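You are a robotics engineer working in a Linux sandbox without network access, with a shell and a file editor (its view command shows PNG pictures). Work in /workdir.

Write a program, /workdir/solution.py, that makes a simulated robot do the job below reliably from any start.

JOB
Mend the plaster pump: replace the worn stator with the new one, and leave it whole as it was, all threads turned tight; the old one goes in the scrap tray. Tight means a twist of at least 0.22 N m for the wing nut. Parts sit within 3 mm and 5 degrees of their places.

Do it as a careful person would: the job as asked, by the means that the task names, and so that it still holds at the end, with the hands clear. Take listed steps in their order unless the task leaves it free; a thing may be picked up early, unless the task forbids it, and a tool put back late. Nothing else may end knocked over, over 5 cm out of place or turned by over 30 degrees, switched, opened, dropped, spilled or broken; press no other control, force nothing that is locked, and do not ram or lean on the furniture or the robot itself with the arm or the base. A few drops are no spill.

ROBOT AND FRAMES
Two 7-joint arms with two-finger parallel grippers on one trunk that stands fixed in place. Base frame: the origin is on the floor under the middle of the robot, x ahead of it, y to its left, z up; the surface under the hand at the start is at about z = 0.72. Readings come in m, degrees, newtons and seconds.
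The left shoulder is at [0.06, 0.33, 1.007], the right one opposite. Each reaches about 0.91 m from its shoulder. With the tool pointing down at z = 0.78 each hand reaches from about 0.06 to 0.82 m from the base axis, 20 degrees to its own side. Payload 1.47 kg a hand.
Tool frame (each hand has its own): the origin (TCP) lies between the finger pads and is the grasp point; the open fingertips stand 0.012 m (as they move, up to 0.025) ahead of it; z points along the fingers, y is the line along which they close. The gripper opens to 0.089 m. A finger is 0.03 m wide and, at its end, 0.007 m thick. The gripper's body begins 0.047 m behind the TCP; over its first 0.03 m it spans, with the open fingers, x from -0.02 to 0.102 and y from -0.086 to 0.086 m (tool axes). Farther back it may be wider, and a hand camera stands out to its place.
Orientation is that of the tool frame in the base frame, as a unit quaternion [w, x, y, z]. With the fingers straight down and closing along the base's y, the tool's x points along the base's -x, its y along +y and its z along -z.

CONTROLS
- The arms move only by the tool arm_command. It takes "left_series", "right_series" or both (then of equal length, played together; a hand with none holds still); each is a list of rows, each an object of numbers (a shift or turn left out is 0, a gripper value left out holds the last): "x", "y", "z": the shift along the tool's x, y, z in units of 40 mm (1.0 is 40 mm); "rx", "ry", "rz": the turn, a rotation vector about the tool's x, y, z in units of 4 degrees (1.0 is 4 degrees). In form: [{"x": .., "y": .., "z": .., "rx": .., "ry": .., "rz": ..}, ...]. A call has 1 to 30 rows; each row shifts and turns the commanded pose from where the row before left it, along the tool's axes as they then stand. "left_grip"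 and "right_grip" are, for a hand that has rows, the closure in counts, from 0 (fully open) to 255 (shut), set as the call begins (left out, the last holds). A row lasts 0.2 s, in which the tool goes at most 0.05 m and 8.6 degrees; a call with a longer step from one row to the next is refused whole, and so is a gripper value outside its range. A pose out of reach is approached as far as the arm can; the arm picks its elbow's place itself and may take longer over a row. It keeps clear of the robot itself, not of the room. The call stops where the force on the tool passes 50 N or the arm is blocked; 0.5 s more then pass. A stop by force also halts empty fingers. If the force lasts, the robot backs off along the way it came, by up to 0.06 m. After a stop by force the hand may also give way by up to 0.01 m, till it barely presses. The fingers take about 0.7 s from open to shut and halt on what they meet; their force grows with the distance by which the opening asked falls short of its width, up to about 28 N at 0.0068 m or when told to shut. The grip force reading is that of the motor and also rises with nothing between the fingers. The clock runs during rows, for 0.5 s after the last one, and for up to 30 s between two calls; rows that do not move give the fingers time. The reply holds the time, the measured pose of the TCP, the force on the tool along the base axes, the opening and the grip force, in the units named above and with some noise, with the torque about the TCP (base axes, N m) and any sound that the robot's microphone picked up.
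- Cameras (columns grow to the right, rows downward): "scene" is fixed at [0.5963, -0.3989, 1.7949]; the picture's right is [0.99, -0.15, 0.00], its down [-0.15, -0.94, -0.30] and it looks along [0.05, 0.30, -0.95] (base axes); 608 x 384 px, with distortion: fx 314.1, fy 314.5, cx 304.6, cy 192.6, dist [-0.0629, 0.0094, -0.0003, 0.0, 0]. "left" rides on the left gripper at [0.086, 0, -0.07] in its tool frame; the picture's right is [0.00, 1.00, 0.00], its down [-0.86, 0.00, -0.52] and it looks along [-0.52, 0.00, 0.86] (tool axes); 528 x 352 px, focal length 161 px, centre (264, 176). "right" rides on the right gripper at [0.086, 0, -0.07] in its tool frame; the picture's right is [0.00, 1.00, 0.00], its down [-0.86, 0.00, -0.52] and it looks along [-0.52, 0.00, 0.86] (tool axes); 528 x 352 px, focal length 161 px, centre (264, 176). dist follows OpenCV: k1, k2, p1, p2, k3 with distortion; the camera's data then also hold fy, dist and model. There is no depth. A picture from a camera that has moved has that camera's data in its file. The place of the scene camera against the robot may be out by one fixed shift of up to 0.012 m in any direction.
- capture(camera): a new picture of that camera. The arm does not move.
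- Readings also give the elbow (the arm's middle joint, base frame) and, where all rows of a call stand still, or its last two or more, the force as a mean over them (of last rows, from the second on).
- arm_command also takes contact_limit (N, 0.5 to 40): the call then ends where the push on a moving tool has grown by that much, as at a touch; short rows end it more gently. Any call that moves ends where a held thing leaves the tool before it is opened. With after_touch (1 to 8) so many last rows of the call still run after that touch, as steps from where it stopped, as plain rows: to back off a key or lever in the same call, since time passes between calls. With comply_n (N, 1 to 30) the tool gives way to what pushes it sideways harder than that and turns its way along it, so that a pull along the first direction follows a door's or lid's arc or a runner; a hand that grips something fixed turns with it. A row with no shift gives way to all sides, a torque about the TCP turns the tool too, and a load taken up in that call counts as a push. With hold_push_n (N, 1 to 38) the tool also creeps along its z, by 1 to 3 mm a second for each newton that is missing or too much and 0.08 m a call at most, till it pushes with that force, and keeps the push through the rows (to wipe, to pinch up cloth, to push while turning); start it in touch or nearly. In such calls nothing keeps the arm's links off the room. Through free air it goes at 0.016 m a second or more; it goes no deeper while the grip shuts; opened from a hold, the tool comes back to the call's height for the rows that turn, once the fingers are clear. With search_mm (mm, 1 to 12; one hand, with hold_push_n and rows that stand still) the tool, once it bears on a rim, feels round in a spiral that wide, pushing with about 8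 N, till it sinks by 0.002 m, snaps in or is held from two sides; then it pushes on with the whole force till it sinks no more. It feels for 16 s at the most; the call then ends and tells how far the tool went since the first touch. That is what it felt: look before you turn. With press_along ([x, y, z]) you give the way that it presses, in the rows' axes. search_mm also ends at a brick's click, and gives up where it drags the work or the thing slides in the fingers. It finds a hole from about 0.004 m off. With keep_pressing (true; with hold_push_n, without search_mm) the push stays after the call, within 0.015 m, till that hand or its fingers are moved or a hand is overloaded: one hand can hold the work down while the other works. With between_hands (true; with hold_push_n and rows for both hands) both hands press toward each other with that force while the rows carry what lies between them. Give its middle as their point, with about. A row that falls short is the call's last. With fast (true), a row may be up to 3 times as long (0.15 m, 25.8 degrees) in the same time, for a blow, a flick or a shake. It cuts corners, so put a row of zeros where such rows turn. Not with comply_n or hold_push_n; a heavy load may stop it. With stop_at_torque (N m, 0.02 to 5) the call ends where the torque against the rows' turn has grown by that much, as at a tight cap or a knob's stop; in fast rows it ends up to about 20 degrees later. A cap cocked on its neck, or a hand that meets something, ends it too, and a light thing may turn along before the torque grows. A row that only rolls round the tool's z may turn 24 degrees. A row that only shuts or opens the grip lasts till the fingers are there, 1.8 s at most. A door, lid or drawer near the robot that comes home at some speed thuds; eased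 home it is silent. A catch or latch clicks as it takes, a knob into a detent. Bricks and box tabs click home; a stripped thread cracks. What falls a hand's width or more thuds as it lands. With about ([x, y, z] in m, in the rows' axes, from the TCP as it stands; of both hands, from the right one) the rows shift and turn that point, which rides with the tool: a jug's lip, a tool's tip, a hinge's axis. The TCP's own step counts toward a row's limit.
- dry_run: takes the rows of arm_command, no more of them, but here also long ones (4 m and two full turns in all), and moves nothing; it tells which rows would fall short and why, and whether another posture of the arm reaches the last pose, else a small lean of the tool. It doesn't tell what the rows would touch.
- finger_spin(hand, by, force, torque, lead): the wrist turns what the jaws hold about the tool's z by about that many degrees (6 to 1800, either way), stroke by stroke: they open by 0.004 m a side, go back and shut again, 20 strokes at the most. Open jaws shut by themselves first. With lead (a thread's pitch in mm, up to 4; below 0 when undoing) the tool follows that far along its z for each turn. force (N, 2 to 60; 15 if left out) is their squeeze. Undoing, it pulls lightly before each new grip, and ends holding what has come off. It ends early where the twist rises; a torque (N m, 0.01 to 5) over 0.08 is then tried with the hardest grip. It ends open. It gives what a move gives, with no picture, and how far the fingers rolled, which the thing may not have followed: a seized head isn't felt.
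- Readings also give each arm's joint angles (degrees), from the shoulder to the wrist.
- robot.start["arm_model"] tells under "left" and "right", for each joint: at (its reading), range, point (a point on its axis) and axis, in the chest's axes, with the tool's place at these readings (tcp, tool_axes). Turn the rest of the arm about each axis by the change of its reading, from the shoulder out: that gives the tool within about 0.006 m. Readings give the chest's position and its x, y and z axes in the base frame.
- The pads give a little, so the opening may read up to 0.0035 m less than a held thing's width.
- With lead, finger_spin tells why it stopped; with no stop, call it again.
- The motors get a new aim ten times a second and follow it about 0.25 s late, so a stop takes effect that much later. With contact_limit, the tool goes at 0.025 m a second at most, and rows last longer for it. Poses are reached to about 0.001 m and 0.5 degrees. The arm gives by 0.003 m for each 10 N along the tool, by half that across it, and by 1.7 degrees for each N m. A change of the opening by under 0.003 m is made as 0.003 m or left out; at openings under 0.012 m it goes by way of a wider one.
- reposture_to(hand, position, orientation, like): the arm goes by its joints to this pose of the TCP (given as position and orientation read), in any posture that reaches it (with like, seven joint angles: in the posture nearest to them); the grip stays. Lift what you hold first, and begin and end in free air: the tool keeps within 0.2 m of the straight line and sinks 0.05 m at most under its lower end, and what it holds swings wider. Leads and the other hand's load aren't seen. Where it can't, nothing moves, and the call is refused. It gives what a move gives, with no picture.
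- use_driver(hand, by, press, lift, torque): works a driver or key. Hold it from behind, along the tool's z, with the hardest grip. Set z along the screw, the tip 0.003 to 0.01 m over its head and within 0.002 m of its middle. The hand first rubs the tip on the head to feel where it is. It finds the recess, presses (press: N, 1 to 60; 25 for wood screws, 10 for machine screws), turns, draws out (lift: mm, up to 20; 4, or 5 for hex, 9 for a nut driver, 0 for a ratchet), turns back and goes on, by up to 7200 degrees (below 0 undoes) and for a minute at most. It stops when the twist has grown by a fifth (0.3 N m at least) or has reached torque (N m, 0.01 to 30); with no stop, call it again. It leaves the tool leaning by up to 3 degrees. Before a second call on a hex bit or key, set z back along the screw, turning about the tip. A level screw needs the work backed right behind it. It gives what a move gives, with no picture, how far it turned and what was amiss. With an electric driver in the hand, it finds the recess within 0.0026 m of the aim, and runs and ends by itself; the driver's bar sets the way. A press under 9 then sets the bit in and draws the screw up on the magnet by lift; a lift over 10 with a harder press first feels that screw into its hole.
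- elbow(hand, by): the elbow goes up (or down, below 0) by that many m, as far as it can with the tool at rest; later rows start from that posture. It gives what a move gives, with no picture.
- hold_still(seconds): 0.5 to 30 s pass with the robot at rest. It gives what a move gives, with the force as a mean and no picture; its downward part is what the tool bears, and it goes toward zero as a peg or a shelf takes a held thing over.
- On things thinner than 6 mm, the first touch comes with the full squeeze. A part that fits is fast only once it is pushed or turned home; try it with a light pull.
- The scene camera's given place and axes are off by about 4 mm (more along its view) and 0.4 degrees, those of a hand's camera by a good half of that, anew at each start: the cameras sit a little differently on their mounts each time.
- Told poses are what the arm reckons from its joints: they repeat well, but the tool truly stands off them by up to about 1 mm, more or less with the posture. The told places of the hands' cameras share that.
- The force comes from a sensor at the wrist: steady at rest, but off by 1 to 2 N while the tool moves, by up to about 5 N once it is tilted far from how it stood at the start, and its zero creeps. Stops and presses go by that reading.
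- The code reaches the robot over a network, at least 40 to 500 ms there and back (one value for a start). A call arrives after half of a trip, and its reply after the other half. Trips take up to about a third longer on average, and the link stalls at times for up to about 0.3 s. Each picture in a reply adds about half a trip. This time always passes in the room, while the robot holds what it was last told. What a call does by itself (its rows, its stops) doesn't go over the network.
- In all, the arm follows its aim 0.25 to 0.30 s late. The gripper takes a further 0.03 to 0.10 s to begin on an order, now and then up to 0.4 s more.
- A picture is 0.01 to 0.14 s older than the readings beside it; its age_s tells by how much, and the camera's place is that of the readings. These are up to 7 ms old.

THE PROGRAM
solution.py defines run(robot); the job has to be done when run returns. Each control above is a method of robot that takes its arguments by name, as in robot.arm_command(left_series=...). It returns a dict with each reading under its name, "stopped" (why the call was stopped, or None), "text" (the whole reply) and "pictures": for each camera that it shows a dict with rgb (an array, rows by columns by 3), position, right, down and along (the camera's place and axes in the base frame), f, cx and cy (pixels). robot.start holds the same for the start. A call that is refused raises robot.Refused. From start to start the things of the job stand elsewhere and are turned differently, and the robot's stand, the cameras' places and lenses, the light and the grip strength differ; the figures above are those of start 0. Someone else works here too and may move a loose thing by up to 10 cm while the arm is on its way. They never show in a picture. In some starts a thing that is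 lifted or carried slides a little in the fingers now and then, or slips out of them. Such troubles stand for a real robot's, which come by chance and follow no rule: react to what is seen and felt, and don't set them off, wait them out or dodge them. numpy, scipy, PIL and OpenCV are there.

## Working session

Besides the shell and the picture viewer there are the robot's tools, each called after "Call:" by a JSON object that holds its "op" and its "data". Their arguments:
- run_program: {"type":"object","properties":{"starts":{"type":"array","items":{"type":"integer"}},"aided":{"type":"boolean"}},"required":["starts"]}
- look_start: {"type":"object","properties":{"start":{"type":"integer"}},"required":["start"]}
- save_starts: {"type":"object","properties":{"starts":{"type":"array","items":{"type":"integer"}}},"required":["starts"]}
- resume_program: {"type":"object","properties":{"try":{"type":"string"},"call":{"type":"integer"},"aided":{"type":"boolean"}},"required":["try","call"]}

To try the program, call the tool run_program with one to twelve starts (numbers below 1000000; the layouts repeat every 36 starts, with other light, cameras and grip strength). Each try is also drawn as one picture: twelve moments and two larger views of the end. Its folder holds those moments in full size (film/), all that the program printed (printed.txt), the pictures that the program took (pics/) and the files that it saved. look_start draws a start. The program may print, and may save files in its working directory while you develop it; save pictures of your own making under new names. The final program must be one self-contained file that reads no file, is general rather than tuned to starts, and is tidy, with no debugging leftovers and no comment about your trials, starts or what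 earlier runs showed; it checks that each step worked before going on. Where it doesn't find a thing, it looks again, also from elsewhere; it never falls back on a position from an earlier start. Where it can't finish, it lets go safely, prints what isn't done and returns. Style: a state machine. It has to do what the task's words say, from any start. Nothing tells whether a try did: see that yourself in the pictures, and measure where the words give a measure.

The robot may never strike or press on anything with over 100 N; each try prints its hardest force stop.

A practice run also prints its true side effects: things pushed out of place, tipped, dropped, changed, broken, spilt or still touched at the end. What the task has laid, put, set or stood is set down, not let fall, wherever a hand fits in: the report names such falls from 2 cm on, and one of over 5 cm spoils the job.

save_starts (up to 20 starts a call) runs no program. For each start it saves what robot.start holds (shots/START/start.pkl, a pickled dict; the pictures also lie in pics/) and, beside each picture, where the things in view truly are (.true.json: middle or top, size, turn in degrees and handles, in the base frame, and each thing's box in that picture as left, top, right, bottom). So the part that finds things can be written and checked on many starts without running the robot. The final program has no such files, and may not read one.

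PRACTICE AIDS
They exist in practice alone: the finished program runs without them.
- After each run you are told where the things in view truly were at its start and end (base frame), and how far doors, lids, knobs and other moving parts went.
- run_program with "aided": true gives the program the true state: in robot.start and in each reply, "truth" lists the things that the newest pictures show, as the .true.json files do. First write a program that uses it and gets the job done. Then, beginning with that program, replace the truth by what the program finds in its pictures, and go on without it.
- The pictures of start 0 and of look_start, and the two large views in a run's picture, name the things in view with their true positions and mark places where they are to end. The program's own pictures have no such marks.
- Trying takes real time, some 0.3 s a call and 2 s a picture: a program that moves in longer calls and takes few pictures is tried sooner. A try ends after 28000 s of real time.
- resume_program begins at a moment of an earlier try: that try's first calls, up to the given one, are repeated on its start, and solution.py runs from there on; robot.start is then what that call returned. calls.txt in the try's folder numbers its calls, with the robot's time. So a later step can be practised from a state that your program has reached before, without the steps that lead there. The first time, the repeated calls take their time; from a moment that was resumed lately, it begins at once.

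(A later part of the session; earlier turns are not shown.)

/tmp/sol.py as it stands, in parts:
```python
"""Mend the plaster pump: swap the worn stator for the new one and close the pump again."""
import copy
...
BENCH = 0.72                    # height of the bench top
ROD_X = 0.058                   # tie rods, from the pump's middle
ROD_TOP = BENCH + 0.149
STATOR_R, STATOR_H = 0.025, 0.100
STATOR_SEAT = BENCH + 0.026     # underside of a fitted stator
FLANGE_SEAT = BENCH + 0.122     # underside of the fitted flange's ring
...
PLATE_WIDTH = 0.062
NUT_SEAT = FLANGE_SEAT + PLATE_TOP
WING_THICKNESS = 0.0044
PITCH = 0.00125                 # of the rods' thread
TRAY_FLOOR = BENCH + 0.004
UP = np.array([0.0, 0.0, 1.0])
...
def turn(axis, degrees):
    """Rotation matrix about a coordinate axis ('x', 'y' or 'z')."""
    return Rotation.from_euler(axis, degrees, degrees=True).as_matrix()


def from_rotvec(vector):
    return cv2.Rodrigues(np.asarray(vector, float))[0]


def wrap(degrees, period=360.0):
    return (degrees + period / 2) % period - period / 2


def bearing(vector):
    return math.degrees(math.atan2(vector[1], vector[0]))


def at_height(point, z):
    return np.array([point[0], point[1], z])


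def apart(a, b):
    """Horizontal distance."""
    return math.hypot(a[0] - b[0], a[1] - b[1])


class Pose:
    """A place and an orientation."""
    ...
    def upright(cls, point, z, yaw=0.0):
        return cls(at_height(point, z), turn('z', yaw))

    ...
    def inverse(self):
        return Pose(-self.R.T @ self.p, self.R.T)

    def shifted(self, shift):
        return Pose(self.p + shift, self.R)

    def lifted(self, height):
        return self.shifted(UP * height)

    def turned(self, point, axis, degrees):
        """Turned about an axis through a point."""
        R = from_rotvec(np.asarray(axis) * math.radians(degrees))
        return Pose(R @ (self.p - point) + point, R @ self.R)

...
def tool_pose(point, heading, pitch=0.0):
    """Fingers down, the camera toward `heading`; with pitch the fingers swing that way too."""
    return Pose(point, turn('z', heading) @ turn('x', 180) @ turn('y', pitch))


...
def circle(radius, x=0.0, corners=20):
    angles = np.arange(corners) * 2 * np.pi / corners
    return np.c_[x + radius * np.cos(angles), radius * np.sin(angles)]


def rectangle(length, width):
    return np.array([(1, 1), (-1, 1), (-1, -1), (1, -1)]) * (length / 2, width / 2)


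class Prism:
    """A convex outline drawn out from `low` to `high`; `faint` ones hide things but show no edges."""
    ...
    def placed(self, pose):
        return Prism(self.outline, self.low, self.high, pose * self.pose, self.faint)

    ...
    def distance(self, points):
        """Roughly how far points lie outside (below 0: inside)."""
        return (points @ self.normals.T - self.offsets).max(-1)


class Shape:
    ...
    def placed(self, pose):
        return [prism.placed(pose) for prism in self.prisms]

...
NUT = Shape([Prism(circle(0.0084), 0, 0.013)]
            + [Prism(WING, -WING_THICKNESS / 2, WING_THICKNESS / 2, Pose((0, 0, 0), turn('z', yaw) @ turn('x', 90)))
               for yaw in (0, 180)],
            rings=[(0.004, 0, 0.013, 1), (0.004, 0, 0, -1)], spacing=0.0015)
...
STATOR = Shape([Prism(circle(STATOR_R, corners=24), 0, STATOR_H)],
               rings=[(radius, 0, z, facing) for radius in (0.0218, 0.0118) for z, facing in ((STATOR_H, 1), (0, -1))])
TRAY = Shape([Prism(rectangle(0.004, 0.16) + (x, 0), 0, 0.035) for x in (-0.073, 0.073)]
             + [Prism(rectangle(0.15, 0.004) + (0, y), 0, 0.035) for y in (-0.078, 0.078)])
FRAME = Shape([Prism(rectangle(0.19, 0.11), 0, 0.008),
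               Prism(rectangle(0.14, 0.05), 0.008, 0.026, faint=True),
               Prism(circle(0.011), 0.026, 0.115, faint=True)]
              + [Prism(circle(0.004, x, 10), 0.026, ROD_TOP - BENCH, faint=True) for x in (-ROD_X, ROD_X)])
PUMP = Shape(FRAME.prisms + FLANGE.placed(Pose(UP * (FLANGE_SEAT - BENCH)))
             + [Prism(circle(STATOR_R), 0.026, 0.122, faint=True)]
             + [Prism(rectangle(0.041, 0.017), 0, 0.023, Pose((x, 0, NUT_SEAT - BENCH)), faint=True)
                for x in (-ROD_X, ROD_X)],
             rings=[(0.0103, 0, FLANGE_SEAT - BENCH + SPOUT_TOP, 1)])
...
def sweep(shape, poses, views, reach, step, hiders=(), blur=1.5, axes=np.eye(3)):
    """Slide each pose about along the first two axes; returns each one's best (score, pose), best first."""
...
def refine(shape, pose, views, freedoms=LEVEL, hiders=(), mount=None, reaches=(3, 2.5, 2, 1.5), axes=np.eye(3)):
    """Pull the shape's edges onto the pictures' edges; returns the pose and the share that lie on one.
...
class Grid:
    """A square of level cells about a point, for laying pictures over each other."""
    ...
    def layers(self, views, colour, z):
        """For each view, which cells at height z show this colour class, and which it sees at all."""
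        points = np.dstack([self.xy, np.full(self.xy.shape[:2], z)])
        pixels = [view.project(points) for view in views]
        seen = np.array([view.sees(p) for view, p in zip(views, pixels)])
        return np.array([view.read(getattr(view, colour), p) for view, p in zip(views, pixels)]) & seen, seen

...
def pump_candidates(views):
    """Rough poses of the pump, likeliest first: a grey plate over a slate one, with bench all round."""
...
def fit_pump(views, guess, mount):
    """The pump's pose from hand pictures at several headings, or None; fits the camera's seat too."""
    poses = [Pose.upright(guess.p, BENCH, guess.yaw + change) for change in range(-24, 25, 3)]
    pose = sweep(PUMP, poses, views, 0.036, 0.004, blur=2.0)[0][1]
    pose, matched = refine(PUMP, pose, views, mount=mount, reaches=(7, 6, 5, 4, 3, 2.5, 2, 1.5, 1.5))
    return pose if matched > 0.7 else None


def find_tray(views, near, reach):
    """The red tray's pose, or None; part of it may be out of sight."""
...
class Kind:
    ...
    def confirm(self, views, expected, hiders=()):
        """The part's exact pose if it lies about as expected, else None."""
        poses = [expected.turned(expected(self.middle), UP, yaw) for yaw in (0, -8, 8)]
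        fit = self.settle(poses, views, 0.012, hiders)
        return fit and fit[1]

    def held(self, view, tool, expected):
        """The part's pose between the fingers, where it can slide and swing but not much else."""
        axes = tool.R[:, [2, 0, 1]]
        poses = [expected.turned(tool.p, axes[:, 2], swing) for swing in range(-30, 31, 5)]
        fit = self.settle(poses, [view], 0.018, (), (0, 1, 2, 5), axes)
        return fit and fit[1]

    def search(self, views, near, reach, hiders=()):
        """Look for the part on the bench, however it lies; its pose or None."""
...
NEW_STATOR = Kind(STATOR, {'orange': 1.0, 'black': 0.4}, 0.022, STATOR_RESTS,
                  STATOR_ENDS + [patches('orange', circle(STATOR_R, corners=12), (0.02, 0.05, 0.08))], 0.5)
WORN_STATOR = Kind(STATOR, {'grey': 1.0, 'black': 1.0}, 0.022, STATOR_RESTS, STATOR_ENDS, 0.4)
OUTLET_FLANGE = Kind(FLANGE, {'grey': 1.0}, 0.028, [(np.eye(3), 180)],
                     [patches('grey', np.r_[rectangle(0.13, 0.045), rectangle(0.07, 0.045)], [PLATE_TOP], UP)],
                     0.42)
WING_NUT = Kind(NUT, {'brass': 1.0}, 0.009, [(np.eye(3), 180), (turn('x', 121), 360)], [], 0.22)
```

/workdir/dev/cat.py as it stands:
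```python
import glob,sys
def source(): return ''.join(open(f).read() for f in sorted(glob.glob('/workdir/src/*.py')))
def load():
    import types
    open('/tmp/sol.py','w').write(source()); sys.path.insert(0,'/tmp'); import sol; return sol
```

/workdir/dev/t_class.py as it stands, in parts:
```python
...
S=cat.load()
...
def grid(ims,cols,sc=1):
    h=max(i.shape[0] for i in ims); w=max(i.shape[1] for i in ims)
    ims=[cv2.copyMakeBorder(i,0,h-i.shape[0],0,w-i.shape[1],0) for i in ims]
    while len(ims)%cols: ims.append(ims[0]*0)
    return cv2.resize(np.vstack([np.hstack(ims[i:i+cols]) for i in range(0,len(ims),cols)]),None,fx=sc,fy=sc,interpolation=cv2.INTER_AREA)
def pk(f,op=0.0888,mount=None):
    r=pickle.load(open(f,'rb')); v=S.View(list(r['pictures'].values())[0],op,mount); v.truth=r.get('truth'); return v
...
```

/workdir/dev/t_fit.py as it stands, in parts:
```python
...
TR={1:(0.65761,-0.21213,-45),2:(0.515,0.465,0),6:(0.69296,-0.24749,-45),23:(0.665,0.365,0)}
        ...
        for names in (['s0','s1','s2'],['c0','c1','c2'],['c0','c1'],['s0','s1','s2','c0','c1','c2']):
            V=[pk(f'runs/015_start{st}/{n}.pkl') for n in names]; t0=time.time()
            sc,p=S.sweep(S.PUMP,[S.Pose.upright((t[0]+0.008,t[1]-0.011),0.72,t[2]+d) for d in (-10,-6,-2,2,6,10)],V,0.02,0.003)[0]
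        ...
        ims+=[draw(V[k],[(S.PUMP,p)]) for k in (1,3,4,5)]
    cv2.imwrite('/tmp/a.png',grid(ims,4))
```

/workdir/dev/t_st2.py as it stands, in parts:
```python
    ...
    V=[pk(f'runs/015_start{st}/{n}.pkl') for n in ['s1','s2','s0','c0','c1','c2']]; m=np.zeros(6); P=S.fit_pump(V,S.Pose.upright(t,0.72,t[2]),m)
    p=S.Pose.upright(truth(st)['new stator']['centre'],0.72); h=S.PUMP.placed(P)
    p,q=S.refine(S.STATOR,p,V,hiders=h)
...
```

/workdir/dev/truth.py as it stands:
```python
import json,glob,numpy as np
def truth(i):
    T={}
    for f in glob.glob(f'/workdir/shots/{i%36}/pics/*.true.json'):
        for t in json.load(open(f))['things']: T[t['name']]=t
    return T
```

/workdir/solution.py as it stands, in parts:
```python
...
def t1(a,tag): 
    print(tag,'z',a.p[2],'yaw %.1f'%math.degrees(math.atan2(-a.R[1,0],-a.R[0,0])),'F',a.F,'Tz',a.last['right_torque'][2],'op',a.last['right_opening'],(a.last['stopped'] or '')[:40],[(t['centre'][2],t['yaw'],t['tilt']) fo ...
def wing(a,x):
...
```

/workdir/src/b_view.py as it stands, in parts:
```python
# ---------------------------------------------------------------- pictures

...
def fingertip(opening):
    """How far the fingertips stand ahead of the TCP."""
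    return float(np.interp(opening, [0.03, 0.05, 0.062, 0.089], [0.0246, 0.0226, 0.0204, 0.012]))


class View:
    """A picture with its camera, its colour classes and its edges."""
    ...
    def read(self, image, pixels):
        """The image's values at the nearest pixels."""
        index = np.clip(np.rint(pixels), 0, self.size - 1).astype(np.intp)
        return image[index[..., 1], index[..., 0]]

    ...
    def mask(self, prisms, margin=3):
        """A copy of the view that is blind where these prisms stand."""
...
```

```bash
cd /workdir; cat > src/f_arm.py <<'E'
# ---------------------------------------------------------------- the arm

OPEN, NARROW, SHUT = 0, 110, 255        # jaw counts; NARROW clears a nut's wings and the spout beside it
FULL_OPENING, NARROW_OPENING = 0.0888, 0.051


class Trouble(Exception):
    """A step went wrong; the machine lets go, looks again and retries."""


def heading_of(pose):
    return bearing(pose.R[:, 1]) + 90


class Arm:
    """One arm, moved by absolute poses of its tool."""

    def __init__(self, robot, hand):
        self.robot, self.hand = robot, hand
        self.side = 1 if hand == 'left' else -1
        self.shoulder = np.array([0.06, 0.33 * self.side, 1.007])
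        self.mount = np.zeros(6)        # correction of the camera's seat
        self.carried = None             # width of what the jaws should be holding
        self._read(robot.start)
        self.aim = self.pose

    def _read(self, reply):
        w, x, y, z = reply[f'{self.hand}_orientation']
        self.pose = Pose(reply[f'{self.hand}_position'], Rotation.from_quat([x, y, z, w]).as_matrix())
        self.force = np.array(reply[f'{self.hand}_ft_force'])
        self.twist = reply[f'{self.hand}_torque'][2]
        self.opening = reply[f'{self.hand}_opening']
        self.stopped = reply.get('stopped')

    def look(self):
        picture = self.robot.capture(camera=self.hand)['pictures'][self.hand]
        return View(picture, self.opening + (0.012 if self.carried else 0), self.mount)

    def azimuth(self, point):
        return bearing(np.asarray(point) - self.shoulder)

    def roll_of(self, pose):
        """How far the wrist is rolled from the middle of its range."""
        return wrap(heading_of(pose) - self.azimuth(pose.p))

    def reaches(self, pose):
        wrist = pose.p - 0.247 * pose.R[:, 2] - self.shoulder
        along = wrist @ pose.R[:, 2]
        across = math.sqrt(max(wrist @ wrist - along ** 2, 0))
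        return (math.hypot(along, across - 0.076) < 0.642 and apart(wrist, (0, 0)) > 0.18
                and abs(self.roll_of(pose)) < 145)

    def path(self, start, end, step=0.045, degrees=8.0):
        """Poses along the straight way, the wrist rolling through the middle of its range."""
        headings = [self.azimuth(pose.p) + self.roll_of(pose) for pose in (start, end)]
        tilts = [Rotation.from_matrix(tool_pose(UP, heading).R.T @ pose.R).as_rotvec()
                 for heading, pose in zip(headings, (start, end))]
        angle = abs(headings[1] - headings[0]) + math.degrees(np.linalg.norm(tilts[1] - tilts[0]))
        count = math.ceil(max(np.linalg.norm(end.p - start.p) / step, angle / degrees, 1))
        return [tool_pose(start.p + t * (end.p - start.p), headings[0] + t * (headings[1] - headings[0]))
                * Pose((0, 0, 0), from_rotvec(tilts[0] + t * (tilts[1] - tilts[0])))
                for t in np.arange(1, count + 1) / count]

    def _command(self, rows, grip, options):
        options = {f'{self.hand}_series': rows, **options}
        if grip is not None:
            options[f'{self.hand}_grip'] = grip
        self._read(self.robot.arm_command(**options))

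    def follow(self, poses, grip=None, **options):
        """Go through these poses, a row each. True if a stop asked for in `options` ended the way."""
        for first in range(0, len(poses), 30):
            rows, start = [], self.aim
            for pose in poses[first:first + 30]:
                change = self.aim.inverse() * pose
                shift = np.round(change.p, 4)
                angles = np.round(Rotation.from_matrix(change.R).as_rotvec(degrees=True), 1)
                self.aim = self.aim * Pose(shift, from_rotvec(np.radians(angles)))
                rows.append(dict(zip(('x', 'y', 'z', 'rx', 'ry', 'rz'), np.r_[shift / 0.04, angles / 4].tolist())))
            self._command(rows, grip, options)
            if self.stopped:
                self.aim = Pose(self.pose.p, start.R) if np.allclose(start.R, self.aim.R, atol=0.01) else self.pose
            if self.carried and self.opening < self.carried - 0.003:
                raise Trouble('the part slipped out of the fingers')
            if self.stopped and not options:
                raise Trouble(f'the arm was stopped ({self.stopped})')
            if self.stopped:
                return True
        return False

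    def move(self, goal, step=0.045, grip=None, **options):
        return self.follow(self.path(self.aim, goal, step), grip, **options)

    def align(self, goal):
        """Move to a pose in free air, then take out what the readings show to be left."""
        self.move(goal, 0.02)
        error = self.pose.inverse() * goal
        if np.linalg.norm(error.p) > 0.0004 or np.trace(error.R) < 3 - math.radians(0.25) ** 2:
            self.aim = self.pose
            self.move(goal, 0.02)
        if np.linalg.norm(self.pose.p - goal.p) > 0.004:
            raise Trouble('the arm does not get there')

    def feel(self, rise, limit=4.0, step=0.003):
        """Go straight up or down, slowly; True if something was met on the way."""
        return self.move(self.aim.lifted(rise), step, contact_limit=limit)

    def wiggle_in(self, push, reach_mm):
        """Press down and feel round until the held part sinks onto its pin."""
        self.follow([self.aim] * 3, hold_push_n=push, search_mm=reach_mm)
        self.aim = Pose(self.pose.p, self.aim.R)

    def roll(self, degrees, rise=0.0, grip=None, per_row=22.5, axis=None, **options):
        """Set the jaws, then turn about the vertical, anticlockwise from above, through the TCP or `axis`."""
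        count = max(1, math.ceil(abs(degrees) / per_row))
        axis = self.aim.p if axis is None else axis
        poses = [self.aim.turned(axis, UP, t * degrees).lifted(t * rise) for t in np.arange(1, count + 1) / count]
        return self.follow([self.aim] * (0 if grip is None else 3) + poses, grip, **options)

    def jaws(self, grip):
        self.carried = None
        self.follow([self.aim] * 2, grip)

    def take(self, width):
        self.jaws(SHUT)
        if abs(self.opening - width) > 0.003:
            self.jaws(self.opening_counts(width))
            raise Trouble('the fingers did not close on the part')
        self.carried = width

    @staticmethod
    def opening_counts(width):
        return NARROW if width < 0.02 else OPEN

    def home(self, point):
        """Go to a point high in free air, in the posture that leaves the wrist most room."""
        azimuth = self.azimuth(point)
        goal = tool_pose(point, azimuth)
        x, y, z, w = Rotation.from_matrix(goal.R).as_quat().tolist()
        self._read(self.robot.reposture_to(hand=self.hand, position=goal.p.tolist(), orientation=[w, x, y, z],
                                           like=[-self.side * azimuth, 20, 0, 90, 0, 70, 0]))
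        self.aim = self.pose


E
cat > src/g_room.py <<'E'
# ---------------------------------------------------------------- room to move

def hand_points(opening):
    """Points on the outside of the hand, in the tool's frame."""
    half, tip = opening / 2, fingertip(opening)
    fingers = [(x, side * y, z) for side in (-1, 1) for x in (-0.015, 0, 0.015)
               for y, z in ((half, tip), (half + 0.007, tip), (half + 0.012, 0), (half + 0.03, -0.025))]
    palm = [(x, y, -0.047) for x in np.linspace(-0.02, 0.102, 9) for y in np.linspace(-0.086, 0.086, 9)]
    wrist = [(x, y, z) for x, y in circle(0.055, corners=8) for z in (-0.085, -0.14, -0.2)]
    return np.array(fingers + palm + wrist + [(0.11, y, -0.09) for y in (-0.04, 0, 0.04)])


def body_points(shape):
    """The shape's corners, thinned out, with points between them."""
    corners = shape.corners[::max(1, len(shape.corners) // 60)]
    return np.r_[corners, shape.points[::max(1, len(shape.points) // 60)]]


class Bench:
    """Where the bench is bare. Whatever else stands on it is taken to be as tall as it is wide."""

    def __init__(self, views, centre, known):
        self.grid = Grid(centre, 0.55, 0.005)
        wood, seen = self.grid.layers([view.mask(known) for view in views], 'wood', BENCH)
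        covered = np.zeros(wood.shape[1:], np.uint8)
        for prism in known:
            cells = np.array(self.grid.index(prism.corners)).T[:, ::-1]
            cv2.fillConvexPoly(covered, cv2.convexHull(cells.astype(np.int32)), 1)
        covered = ndimage.binary_dilation(covered, iterations=5)
        covered |= ndimage.binary_dilation(covered, iterations=6) & ~seen.any(0)
        self.free = self._margins(wood.any(0) | covered, centre)
        self.firm = self._margins((wood.sum(0) > 0.5 * seen.sum(0)) | covered, centre)

    def _margins(self, bare, centre):
        """Each cell's distance from the rim of the bare patch about the centre; below 0 outside."""
        bare = ndimage.binary_opening(ndimage.binary_closing(bare), iterations=2)
        labels = ndimage.label(bare)[0]
        bare = labels == labels[self.grid.index(centre)]
        return (ndimage.distance_transform_edt(bare) - ndimage.distance_transform_edt(~bare)) * self.grid.cell

    def footing(self, points):
        return self.firm[self.grid.index(points)]

    def room(self, points, prisms):
        """For each set of points (last axis but one), the least distance to what stands on the bench."""
        height = points[..., 2] - BENCH
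        room = np.maximum(self.free[self.grid.index(points)] + np.maximum(height - 0.05, 0) / 3, height - 0.27)
        for prism in prisms:
            near = np.all((points > prism.corners.min(0) - 0.04) & (points < prism.corners.max(0) + 0.04), -1)
            room[near] = np.minimum(room[near], prism.distance(points[near]))
        return np.minimum(room.min(-1), 0.04)


E
cat > src/h_job.py <<'E'
# ---------------------------------------------------------------- the parts

class Part:
    """A loose part: where it is, and how it is held."""

    def __init__(self, name, kind, width, grip_height, place, pose=None):
        self.name, self.kind, self.width, self.grip_height = name, kind, width, grip_height
        self.place = place          # 'pump', 'bench', 'tray' or 'hand'
        self.pose = pose
        self.seat = pose            # its place on the pump
        self.in_hand = None         # its pose in the tool's frame
        self.turned = 0.0           # a nut's degrees up from its seat
        self.tight = False

    @property
    def is_round(self):
        return self.kind.shape is STATOR

    def grasps(self):
        """Poses of the tool that take it as it lies."""
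        point = self.pose((0, 0, self.grip_height))
        if self.is_round:
            return [tool_pose(point, self.pose.yaw + heading, pitch)
                    for pitch in (0, 15, 30, 45) for heading in range(0, 360, 15)]
        return [tool_pose(point, self.pose.yaw + heading) for heading in (0, 180)]


class Site:
    """The bench with the pump and its parts, and the arm's ways of moving them."""

    HOVER = 0.06

    def __init__(self, arm, pump):
        self.arm, self.pump = arm, pump
        self.tray = self.bench = None
        self.nuts = [Part('wing nut', WING_NUT, WING_THICKNESS, 0.038, 'pump', pump * Pose((x, 0, NUT_SEAT - BENCH)))
                     for x in (-ROD_X, ROD_X)]
        self.flange = Part('flange', OUTLET_FLANGE, PLATE_WIDTH, 0.023, 'pump', pump.lifted(FLANGE_SEAT - BENCH))
        self.worn = Part('worn stator', WORN_STATOR, 2 * STATOR_R, 0.085, 'pump', pump.lifted(STATOR_SEAT - BENCH))
        self.new = Part('new stator', NEW_STATOR, 2 * STATOR_R, 0.085, 'bench')
        self.new.seat = self.worn.seat
        self.parts = self.nuts + [self.flange, self.worn, self.new]

    def prisms(self, without=None):
        """Everything known to stand on the bench."""
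        prisms = FRAME.placed(self.pump) + (TRAY.placed(self.tray) if self.tray else [])
        for part in self.parts:
            if part is not without and part.pose and part.place != 'hand':
                prisms += part.kind.shape.placed(part.pose)
        return prisms

    @property
    def load(self):
        return next((part for part in self.parts if part.place == 'hand'), None)

    # -- planning

    def best(self, tools, opening, part, bonus=0.0):
        """(index, room) of the tool pose in reach with most room, upright and unrolled ones preferred."""
        usable = np.array([self.arm.reaches(tool) and self.arm.reaches(Pose(at_height(tool.p, 0.98), tool.R))
                           for tool in tools])
        if not usable.any():
            raise Trouble(f'no way to reach the place of the {part.name}')
        hand = hand_points(opening)
        points = np.array([tool(hand) for tool in tools])
        room = np.minimum(self.bench.room(points, self.prisms(part)), points[:, 24:, 2].min(1) - BENCH)
        merit = (np.minimum(room, 0.025) + bonus
                 - np.array([0.0003 * tool.lean + 0.00003 * abs(self.arm.roll_of(tool)) for tool in tools]))
        index = int(np.argmax(np.where(usable, merit, -np.inf)))
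        return index, room[index]

    def parking(self, part):
        """An upright pose for the held part on bare bench near the pump, with room all round."""
        body = body_points(part.kind.shape)
        steps = np.arange(-0.3, 0.31, 0.025)
        spots = self.pump(np.array([(x, y, 0) for x in steps for y in steps]))
        spots = [spot for spot in spots[self.bench.footing(spots) > 0.04]
                 if self.arm.reaches(tool_pose(at_height(spot, 1.0), self.arm.azimuth(spot)))
                 and apart(spot, self.tray.p) > 0.1]
        poses = [Pose.upright(spot, BENCH, self.pump.yaw + yaw) for spot in spots for yaw in range(0, 360, 45)]
        points = np.array([pose(body) for pose in poses])
        room = self.bench.room(points, self.prisms())
        footing = self.bench.footing(points).min(1)
        keep = np.flatnonzero((room > 0.015) & (footing > 0.015))
        if not len(keep):
            raise Trouble(f'no room to put the {part.name} down')
        others = [other.pose.p for other in self.parts if other.place == 'bench' and other.pose]
        bonus = np.array([0.5 * room[i] + 0.2 * min(footing[i], 0.07) - 0.04 * apart(poses[i].p, self.pump.p)
                          + 0.15 * min([0.13] + [apart(poses[i].p, other) for other in others]) for i in keep])
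        tools = [poses[i] * part.in_hand.inverse() for i in keep]
        return poses[keep[self.best(tools, self.opening_for(part), part, bonus)[0]]]

    @staticmethod
    def opening_for(part):
        return NARROW_OPENING if part.width < 0.02 else FULL_OPENING

    def travel(self, goal):
        """Up, across and down to a pose, crossing as low as leaves room."""
        arm, load = self.arm, self.load
        points = hand_points(arm.opening)
        if load:
            points = np.r_[points, load.in_hand(body_points(load.kind.shape))]
        start, prisms = arm.aim, self.prisms()
        height = max(start.p[2], goal.p[2])
        short = apart(start.p, goal.p) < 0.015 and np.trace(start.R.T @ goal.R) > 2.9
        while True:
            ends = [Pose(at_height(pose.p, height), pose.R) for pose in (start, goal)]
            swept = np.array([pose(points) for pose in ends[:1] + arm.path(*ends, step=0.015)])
            if short or height > 1.1 or (swept[..., 2].min() > BENCH + STATOR_H + 0.015
                                         and self.bench.room(swept, prisms).min() > 0.018):
                break
            height += 0.01
        step = 0.03 if load else 0.045
        arm.follow(arm.path(start, ends[0], step) + [ends[0]] + arm.path(*ends, step) + [ends[1]]
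                   + arm.path(ends[1], goal, step))
        arm.align(goal)

    # -- looking

    def lookouts(self, near):
        """Move the hand from one place to the next about a point, and give the view from each."""
        arm = self.arm
        yield arm.look()
        for height, reach, roll in ((0.95, 0, 0), (1.03, 0, -120), (1.03, 0, 120), (0.95, 0.13, 90), (0.95, 0.13, -90),
                                    (0.95, 0.13, 0), (0.95, -0.13, 0)):
            spot = at_height(near, height) + turn('z', arm.azimuth(near) + roll) @ (reach, 0, 0)
            spot += (at_height(arm.shoulder, height) - spot) * max(0.0, 1 - 0.63 / apart(spot, arm.shoulder))
            self.travel(tool_pose(spot, arm.azimuth(spot) + roll))
            yield arm.look()

    def find(self, part, near):
        """Look for a part on the bench until it is found."""
        for view in self.lookouts(near):
            pose = part.kind.search([view], near, 0.3, self.prisms(part))
            if pose:
                part.pose, part.place = pose, 'bench'
                return
        raise Trouble(f'the {part.name} is not to be found')

    def measure_load(self):
        """See how the held part sits between the fingers now."""
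        arm, part = self.arm, self.load
        if part.kind is not WING_NUT:
            pose = part.kind.held(arm.look(), arm.pose, arm.pose * part.in_hand)
            if pose:
                part.in_hand = arm.pose.inverse() * pose

    # -- handling

    def hover_over(self, part):
        """Bring the open hand over a part, following it if it is no longer where it was; gives the grasp."""
        arm, opening = self.arm, self.opening_for(part)
        for _ in range(4):
            grasps = part.grasps()
            grasp = grasps[self.best(grasps, opening, part)[0]]
            self.travel(grasp.lifted(self.HOVER))
            if part.place == 'pump':
                return grasp
            before, seen = part.pose, part.kind.confirm([arm.look()], part.pose, self.prisms(part))
            if seen is None:
                self.find(part, before.p)
                continue
            part.pose = Pose(seen.p, before.R) if part.is_round else seen
            grasp = part.pose * before.inverse() * grasp
            if apart(seen.p, before.p) < 0.005:
                arm.align(grasp.lifted(self.HOVER))
                return grasp
        raise Trouble(f'the {part.name} does not stay in sight')

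    def close_in(self, part):
        """Lower the open fingers round a part."""
        grasp = self.hover_over(part)
        if self.arm.move(grasp, 0.005, Arm.opening_counts(part.width), contact_limit=5):
            raise Trouble(f'the fingers met something on the way to the {part.name}')

    def pick(self, part):
        arm = self.arm
        self.close_in(part)
        arm.take(part.width)
        part.in_hand, part.place = arm.pose.inverse() * part.pose, 'hand'

    def let_go(self, part, place):
        """Open the fingers where the part stands and draw the hand up."""
        arm = self.arm
        part.pose, part.place = arm.pose * part.in_hand, place
        arm.jaws(Arm.opening_counts(part.width))
        arm.move(arm.aim.lifted(self.HOVER), 0.02)
        arm.jaws(OPEN)

    def put_down(self, part, pose, place):
        """Carry the held part over a pose and lower it until it stands."""
        arm = self.arm
        self.travel(pose.lifted(0.05) * part.in_hand.inverse())
        self.measure_load()
        arm.align(pose.lifted(0.02) * part.in_hand.inverse())
        if not arm.feel(-0.03, step=0.002):
            raise Trouble(f'the {part.name} found no footing')
        self.let_go(part, place)
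        part.pose = pose

    def park(self, part):
        self.put_down(part, self.parking(part), 'bench')

    def over_seat(self, part, height):
        """Hold the part straight over its seat; False if the way it is held leaves the hand no room there."""
        yaws = range(0, 360, 15 if part.is_round else 180)
        seats = [part.seat * Pose((0, 0, 0), turn('z', yaw)) for yaw in yaws]
        for final in (False, True):
            self.measure_load()
            index, room = self.best([seat * part.in_hand.inverse() for seat in seats], part.width + 0.01, part)
            if room < 0.002:
                return False
            goal = seats[index].lifted(height) * part.in_hand.inverse()
            self.travel(goal if final else goal.lifted(0.015))
        return True

    # -- nuts

    def screw(self, nut, degrees, per_row=22.5, **options):
        """One stroke: take a fresh grip on the wings and turn by up to half a turn. True if a stop ended it."""
        arm = self.arm
        roll, way = arm.roll_of(arm.aim), math.copysign(1, degrees)
        if way * roll > 30:
            arm.carried = None
            arm.roll(-180 * way, grip=NARROW)
            roll -= 180 * way
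        degrees = way * min(abs(degrees), 90 - way * roll)
        before = heading_of(arm.aim)
        stopped = arm.roll(degrees, PITCH * degrees / 360, SHUT, per_row, **options)
        degrees += wrap(heading_of(arm.aim) - before - degrees)
        nut.turned += degrees
        nut.pose = Pose.upright(nut.seat.p, NUT_SEAT + PITCH * nut.turned / 360, heading_of(arm.aim))
        if abs(arm.opening - nut.width) > 0.002:
            raise Trouble('the fingers missed the wings')
        return stopped


# ---------------------------------------------------------------- the job

THREAD = 6 * 360        # degrees from a nut's seat to the end of the thread
SNUG, TIGHT = 0.12, 0.34        # N m


class Job:
    """The state machine: each state does one step, checks it and names the next."""

    def __init__(self, robot):
        self.robot = robot
        self.arms = {hand: Arm(robot, hand) for hand in ('left', 'right')}
        self.site = None
        self.troubles = 0

    def run(self):
        state = self.find_pump
        while state:
            try:
                state = state()
            except (Trouble, self.robot.Refused) as trouble:
                print(f'{state.__name__}: {trouble}')
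                self.troubles += 1
                state = self.recover if self.troubles < 8 else None

    def find_pump(self):
        views = [View(picture, None if camera == 'scene' else FULL_OPENING)
                 for camera, picture in self.robot.start['pictures'].items()]
        for guess in pump_candidates(views):
            arm, idle = (self.arms[hand] for hand in ('left', 'right')[::1 if guess.p[1] > 0 else -1])
            idle.home(np.array([0.3, 0.36 * idle.side, 1.2]))
            spot = arm.shoulder + (guess.p - arm.shoulder) * min(1.0, 0.56 / apart(guess.p, arm.shoulder))
            arm.home(at_height(spot, 1.07))
            self.views = [arm.look()]
            for degrees in (-120, 240):
                arm.roll(degrees)
                self.views.append(arm.look())
            self.arm, self.pump = arm, fit_pump(self.views, guess, arm.mount)
            if self.pump:
                return self.survey
        raise Trouble('the pump is not to be found')

    def survey(self):
        arm, views = self.arm, self.views
        arm.move(tool_pose(at_height(self.pump.p, 0.955), arm.azimuth(self.pump.p) + 120))
        for degrees in (0, -120, -120):
            arm.roll(degrees)
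            views.append(arm.look())
        pump, matched = refine(PUMP, self.pump, views, mount=arm.mount, reaches=(4, 3, 2.5, 2, 1.5, 1.5))
        site = self.site = Site(arm, pump)
        for nut in site.nuts:
            poses = [nut.seat * Pose((0, 0, 0), turn('z', yaw)) for yaw in range(0, 180, 10)]
            nut.pose = refine(NUT, sweep(NUT, poses, views[3:], 0, 1, site.prisms(nut))[0][1], views[3:], (5,))[0]
        site.tray = find_tray([view.mask(site.prisms()) for view in views], pump.p, 0.35)
        site.new.pose = NEW_STATOR.search(views, pump.p, 0.35, site.prisms())
        site.bench = Bench(views, pump.p, site.prisms() + [Prism(rectangle(0.15, 0.16), 0, 0.035, site.tray)])
        return self.choose

    def choose(self):
        site = self.site
        if site.worn.place == 'pump':
            if any(nut.place == 'pump' for nut in site.nuts):
                return self.unscrew_nut
            if site.flange.place == 'pump':
                return self.lift_flange
        if site.worn.place != 'tray':
            return self.scrap_stator
        if site.new.place != 'pump':
            return self.fit_stator
        if site.flange.place != 'pump':
            return self.fit_flange
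        if any(nut.place != 'pump' for nut in site.nuts):
            return self.start_nut
        if not all(nut.tight for nut in site.nuts):
            return self.tighten
        return self.inspect

    def unscrew_nut(self):
        site, arm = self.site, self.arm
        nut = next(nut for nut in site.nuts if nut.place == 'pump')
        site.close_in(nut)
        while nut.turned < 2 * THREAD:
            site.screw(nut, 180, 8 if nut.turned < 90 else 22.5)
            if nut.turned > THREAD:
                grasp = arm.aim
                nut.in_hand, arm.carried = arm.pose.inverse() * nut.pose, nut.width
                if not arm.feel(0.012, step=0.002):
                    nut.place = 'hand'
                    site.park(nut)
                    return self.choose
                arm.move(grasp, 0.002)
        raise Trouble('the nut does not come off')

    def lift_flange(self):
        site, arm = self.site, self.arm
        site.pick(site.flange)
        site.measure_load()
        site.flange.seat = arm.pose * site.flange.in_hand
        if arm.feel(0.035, 12, 0.005):
            raise Trouble('the flange does not come off')
        site.park(site.flange)
        return self.choose

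    def scrap_stator(self):
        site, arm, worn = self.site, self.arm, self.site.worn
        site.pick(worn)
        if arm.feel(0.02, 15, 0.005):
            raise Trouble('the worn stator does not come off')
        for _ in range(3):
            spots = [site.tray((x, y, 0)) for x in (-0.02, 0, 0.02) for y in (-0.02, 0, 0.02)]
            poses = [Pose.upright(spot, TRAY_FLOOR, yaw) for spot in spots for yaw in range(0, 360, 30)]
            bonus = np.array([-0.3 * apart(pose.p, site.tray.p) for pose in poses])
            pose = poses[site.best([pose * worn.in_hand.inverse() for pose in poses], FULL_OPENING, worn, bonus)[0]]
            site.travel(pose.lifted(0.11) * worn.in_hand.inverse())
            view = arm.look().mask(site.prisms()[:5] + STATOR.placed(arm.pose * worn.in_hand))
            tray = find_tray([view], site.tray.p, 0.15)
            moved = tray and apart(tray.p, site.tray.p) > 0.02
            if not moved:
                break
            site.tray = tray
        site.put_down(worn, pose, 'tray')
        if not WORN_STATOR.confirm([arm.look()], pose, site.prisms(worn)):
            print('worn stator not confirmed')
        return self.choose

    def fit_stator(self):
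        site, arm, new = self.site, self.arm, self.site.new
        site.pick(new)
        arm.move(arm.aim.lifted(0.03), 0.015)
        if not site.over_seat(new, 0.105):
            site.park(new)
            return self.choose
        self.push_home(new, 0.105, 8, 5)
        site.let_go(new, 'pump')
        new.pose = new.seat
        if not NEW_STATOR.confirm([arm.look()], new.seat, site.prisms(new)):
            print('new stator not confirmed')
        return self.choose

    def fit_flange(self):
        site, arm, flange = self.site, self.arm, self.site.flange
        site.pick(flange)
        arm.move(arm.aim.lifted(0.03), 0.015)
        if not site.over_seat(flange, 0.03):
            site.park(flange)
            return self.choose
        self.push_home(flange, 0.03, 6, 3)
        site.let_go(flange, 'pump')
        flange.pose = flange.seat
        return self.choose

    def push_home(self, part, height, push, reach_mm):
        """Lower the held part from `height` onto its seat, feeling round wherever it catches."""
        arm = self.arm
        home = arm.pose.p[2] - height
        for _ in range(3):
            arm.feel(home - 0.006 - arm.aim.p[2], push, 0.004)
            if arm.pose.p[2] < home + 0.002:
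                return
            arm.wiggle_in(push, reach_mm)
            if arm.pose.p[2] < home + 0.002:
                return
        raise Trouble(f'the {part.name} does not go home')

    def start_nut(self):
        site, arm = self.site, self.arm
        nut = next(nut for nut in site.nuts if nut.place != 'pump')
        site.pick(nut)
        arm.move(arm.aim.lifted(0.03), 0.015)
        rod = at_height(nut.seat.p, ROD_TOP)
        site.travel(tool_pose(rod + UP * (nut.grip_height + 0.02), arm.azimuth(rod) + 90))
        arm.feel(-0.015, 3)
        arm.wiggle_in(6, 4)
        arm.roll(-180, -PITCH / 2, per_row=8, axis=rod)
        grasp = tool_pose(at_height(rod, NUT_SEAT + PITCH * (THREAD - 180) / 360 + nut.grip_height), heading_of(arm.aim))
        if not arm.feel(0.006, step=0.002):
            raise Trouble('the nut did not take the thread')
        nut.place, nut.turned = 'pump', THREAD - 180
        arm.move(arm.aim.lifted(-0.001), 0.002)
        arm.jaws(NARROW)
        arm.align(grasp)
        last = all(other.place == 'pump' for other in site.nuts)
        while nut.turned > (-THREAD if last else 1):
            if site.screw(nut, -180, 22.5 if nut.turned > 500 else 8, stop_at_torque=SNUG) and nut.turned < 500:
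                break
        arm.jaws(NARROW)
        arm.move(arm.aim.lifted(0.04), 0.02)
        return self.choose

    def tighten(self):
        site, arm = self.site, self.arm
        for nut in site.nuts + site.nuts:
            site.close_in(nut)
            zero = arm.twist
            for _ in range(12):
                if site.screw(nut, -50, 2, stop_at_torque=max(0.05, TIGHT - abs(arm.twist - zero))):
                    if abs(arm.twist - zero) > TIGHT - 0.06:
                        break
            else:
                raise Trouble('the nut does not get tight')
            arm.jaws(NARROW)
            arm.move(arm.aim.lifted(0.04), 0.02)
        for nut in site.nuts:
            nut.tight = True
        return self.choose

    def inspect(self):
        site, arm = self.site, self.arm
        site.travel(tool_pose(at_height(site.pump.p, 0.97), arm.azimuth(site.pump.p)))
        arm.jaws(OPEN)
        view = arm.look()
        arm.move(arm.aim.shifted((arm.shoulder - arm.aim.p) * (0.3, 0.3, 0) + UP * 0.12))
        print('done')
        return None

    def recover(self):
        site, arm = self.site, self.arm
        part = site.load
        if part and arm.opening < part.width - 0.003:
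            part.pose, part.place = Pose.upright(arm.pose.p, BENCH), 'bench'
            arm.jaws(OPEN)
            site.find(part, arm.pose.p)
        elif part:
            arm.move(arm.aim.lifted(0.03), 0.01)
            site.park(part)
        else:
            arm.jaws(NARROW if arm.opening < 0.055 else OPEN)
            arm.move(arm.aim.lifted(0.05), 0.02)
        return self.choose


def run(robot):
    Job(robot).run()
E
cat > dev/wrap.py <<'E'


# ======== development wrapper ========
import pickle as _pk, time as _time, traceback as _tb, sys as _sys
_real_run = run
class _Spy:
    def __init__(s, r):
        s.r = r; s.start = r.start; s.Refused = r.Refused; s.n = 0; s.log = open('log.txt', 'w'); s.pics = 0; s.clock = 0; s.recs = []
    def _who(s):
        f = _sys._getframe(2); names = []
        while f:
            if f.f_code.co_name not in ('run', '_command', 'follow', '<module>', 'call', 'move'): names.append(f.f_code.co_name)
            if f.f_code.co_name == 'run': break
            f = f.f_back
        return '/'.join(names[::-1])
    def __getattr__(s, name):
        def call(**k):
            s.n += 1; who = s._who()
            rep = getattr(s.r, name)(**k)
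            if name == 'capture':
                s.pics += 1
                pic = {c: dict(p, rgb=cv2.imencode('.png', np.asarray(p['rgb']))[1]) for c, p in rep['pictures'].items()}
                _pk.dump({'pictures': pic, 'truth': rep.get('truth'), 'who': who, 'opening': s.opening, 'mount': s.job.arms.get(k['camera'], s.job.arms['left']).mount.copy()}, open('p%03d.pkl' % s.n, 'wb'))
                print(s.n, who, 'PIC', file=s.log)
            else:
                h = k.get('hand') or ('left' if 'left_series' in k else 'right')
                if h + '_position' in rep:
                    s.clock = rep['clock']; s.opening = rep[h + '_opening']
                    w, x, y, z = rep[h + '_orientation']; P = Pose(rep[h + '_position'], Rotation.from_quat([x, y, z, w]).as_matrix())
                    ex = [l for l in rep['text'].split('\n') if l and not l.startswith(('clock', 'left_', 'right_', 'chest', 'stopped')) and 'allow a turn' not in l]
                    print(s.n, 't%.0f' % s.clock, who, 'r%d' % len(k.get(h + '_series', [])), rep[h + '_position'], 'h%.1f l%.0f' % (wrap(heading_of(P)), P.lean), 'F', rep[h + '_ft_force'], 'T%.2f' % rep[h + '_torque'][2], 'o%.4f' % s.opening,
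                          'J', [round(j) for j in rep[h + '_joint angles']], (rep.get('stopped') or '')[:170], ex or '', file=s.log)
                    s.recs.append((s.n, s.clock, who, P.p, P.R, s.opening, rep.get('truth')))
            T = {}
            for t in rep.get('truth') or []:
                if t['name'] in ('wing nut', 'outlet flange', 'worn stator', 'new stator', 'worm scrap'): T.setdefault(t['name'][:5], []).append((t.get('centre') or t.get('top'), t.get('yaw'), t.get('tilt')))
            ch = {k2: v for k2, v in T.items() if s.T.get(k2) != v}; s.T.update(T)
            if ch: print('      #', ch, file=s.log)
            s.log.flush()
            return rep
        return call
def run(robot):
    spy = _Spy(robot); spy.T = {}; spy.opening = 0.0888; t0 = _time.time()
    _pk.dump(robot.start, open('start.pkl', 'wb'))
    job = spy.job = Job(spy)
    import builtins
    def say(*a):
        builtins.print('[%d t%.0f]' % (spy.n, spy.clock), *a); builtins.print('!!!', *a, file=spy.log)
    globals()['print'] = lambda *a, **k: builtins.print(*a, **k) if k else say(*a)
    try:
        job.run()
    except Exception:
        builtins.print(_tb.format_exc()[-900:])
    _pk.dump(spy.recs, open('recs.pkl', 'wb'))
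    builtins.print('calls', spy.n, 'pics', spy.pics, 'clock', spy.clock, 'real %.0f' % (_time.time() - t0))
E
cat > dev/build.py <<'E'
import sys; sys.path.insert(0,'/workdir/dev')
import cat
s=cat.source()
if len(sys.argv)>1: s+=open('/workdir/dev/wrap.py').read()
open('/workdir/solution.py','w').write(s); compile(s,'solution.py','exec'); print(len(s.split('\n')),'lines')
E
cat > dev/t_room.py <<'E'
from t_fit import *
from truth import truth
class R: pass
ims=[]
for st,t in TR.items():
    V=[pk(f'runs/015_start{st}/{n}.pkl') for n in ['s1','s2','s0','c0','c1','c2']]; m=np.zeros(6); P=S.fit_pump(V,S.Pose.upright(t,0.72,t[2]),m)
    r=R(); r.start=pickle.load(open(f'shots/{st}/start.pkl','rb')); arm=S.Arm(r,'left' if t[1]>0 else 'right'); site=S.Site(arm,P)
    for nut in site.nuts:
        poses=[nut.seat*S.Pose((0,0,0),S.turn('z',y)) for y in range(0,180,10)]
        p,q=S.refine(S.NUT,S.sweep(S.NUT,poses,V[3:],0,1,site.prisms(nut))[0][1],V[3:],(5,)); print('nut yaw',round(p.yaw-P.yaw,1),round(q,2))
    site.tray=S.find_tray([v.mask(site.prisms()) for v in V],P.p,0.35); site.new.pose=S.NEW_STATOR.search(V,P.p,0.35,site.prisms())
    b=site.bench=S.Bench(V,P.p,site.prisms()+[S.Prism(S.rectangle(0.15,0.16),0,0.035,site.tray)])
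    im=np.dstack([(b.free>0)*90+(b.firm>0)*100]*3).astype(np.uint8); im=cv2.resize(im,None,fx=3,fy=3,interpolation=0)
    def poly(pts,c): cv2.polylines(im,[cv2.convexHull((np.array(b.grid.index(pts)).T[:,::-1]*3+1).astype(np.int32))],True,c,1)
    for part in site.nuts+[site.flange]:
        t0=time.time(); g=part.grasps(); i,room=site.best(g,site.opening_for(part),part); part.in_hand=g[i].inverse()*part.pose; part.place='hand'
        part.pose=site.parking(part); part.place='bench'; tool=part.pose*part.in_hand.inverse(); poly(tool(S.hand_points(0.05)),(0,160,0))
        print(st,part.name,'room %.3f'%room,np.round(P.inverse()(part.pose.p),3),'%.1fs'%(time.time()-t0))
    for part in (site.worn,site.new):
        g=part.grasps(); i,room=site.best(g,0.0888,part); print(part.name,'room %.3f lean %.0f roll %.0f'%(room,g[i].lean,arm.roll_of(g[i]))); poly(g[i](S.hand_points(0.08)),(255,0,0))
        part.in_hand=g[i].inverse()*part.pose; part.place='tray'; 
        if part is site.worn: part.pose=None
    seats=[part.seat*S.Pose((0,0,0),S.turn('z',y)) for y in range(0,360,15)]; T=[s*part.in_hand.inverse() for s in seats]; i,room=site.best(T,0.06,part); print('seat room %.3f'%room,S.heading_of(T[i])-P.yaw)
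    for p in site.prisms(): poly(p.corners,(0,0,255))
    ims.append(im[::-1,::-1].copy())
cv2.imwrite('/tmp/a.png',grid(ims,2))
E
python3 dev/build.py dev; python3 dev/t_room.py
```

```text
1335 lines
nut yaw 0.4 0.92
nut yaw -0.3 0.85
1 wing nut room 0.016 [ 0.1   -0.125  0.   ] 0.3s
1 wing nut room 0.016 [-0.05  -0.175  0.   ] 0.3s
1 flange room 0.019 [ 0.225 -0.2    0.   ] 0.2s
worn stator room 0.021 lean 15 roll -41
new stator room 0.040 lean 30 roll 4
seat room 0.012 14.999999999999979
nut yaw -0.0 0.85
nut yaw -0.2 0.81
2 wing nut room 0.016 [ 0.125 -0.125  0.   ] 0.3s
2 wing nut room 0.016 [0.15 0.05 0.  ] 0.3s
2 flange room 0.019 [ 0.2   -0.225  0.   ] 0.2s
worn stator room 0.021 lean 15 roll -1
new stator room 0.034 lean 0 roll 15
seat room 0.009 15.000000000000004
nut yaw 0.1 0.83
nut yaw -0.6 0.78
6 wing nut room 0.016 [ 0.1   -0.125  0.   ] 0.3s
6 wing nut room 0.016 [-0.05  -0.175  0.   ] 0.3s
6 flange room 0.019 [ 0.2   -0.225  0.   ] 0.2s
worn stator room 0.021 lean 15 roll -38
new stator room 0.038 lean 15 roll 18
seat room 0.020 15.000000000000007
nut yaw -0.0 0.92
nut yaw -0.1 0.9
23 wing nut room 0.016 [-0.15  -0.175  0.   ] 0.2s
23 wing nut room 0.016 [-0.05  -0.225  0.   ] 0.2s
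23 flange room 0.019 [-0.225 -0.225  0.   ] 0.2s
worn stator room 0.021 lean 15 roll -3
new stator room 0.038 lean 0 roll 7
seat room 0.009 -4.9682480351975755e-15
```

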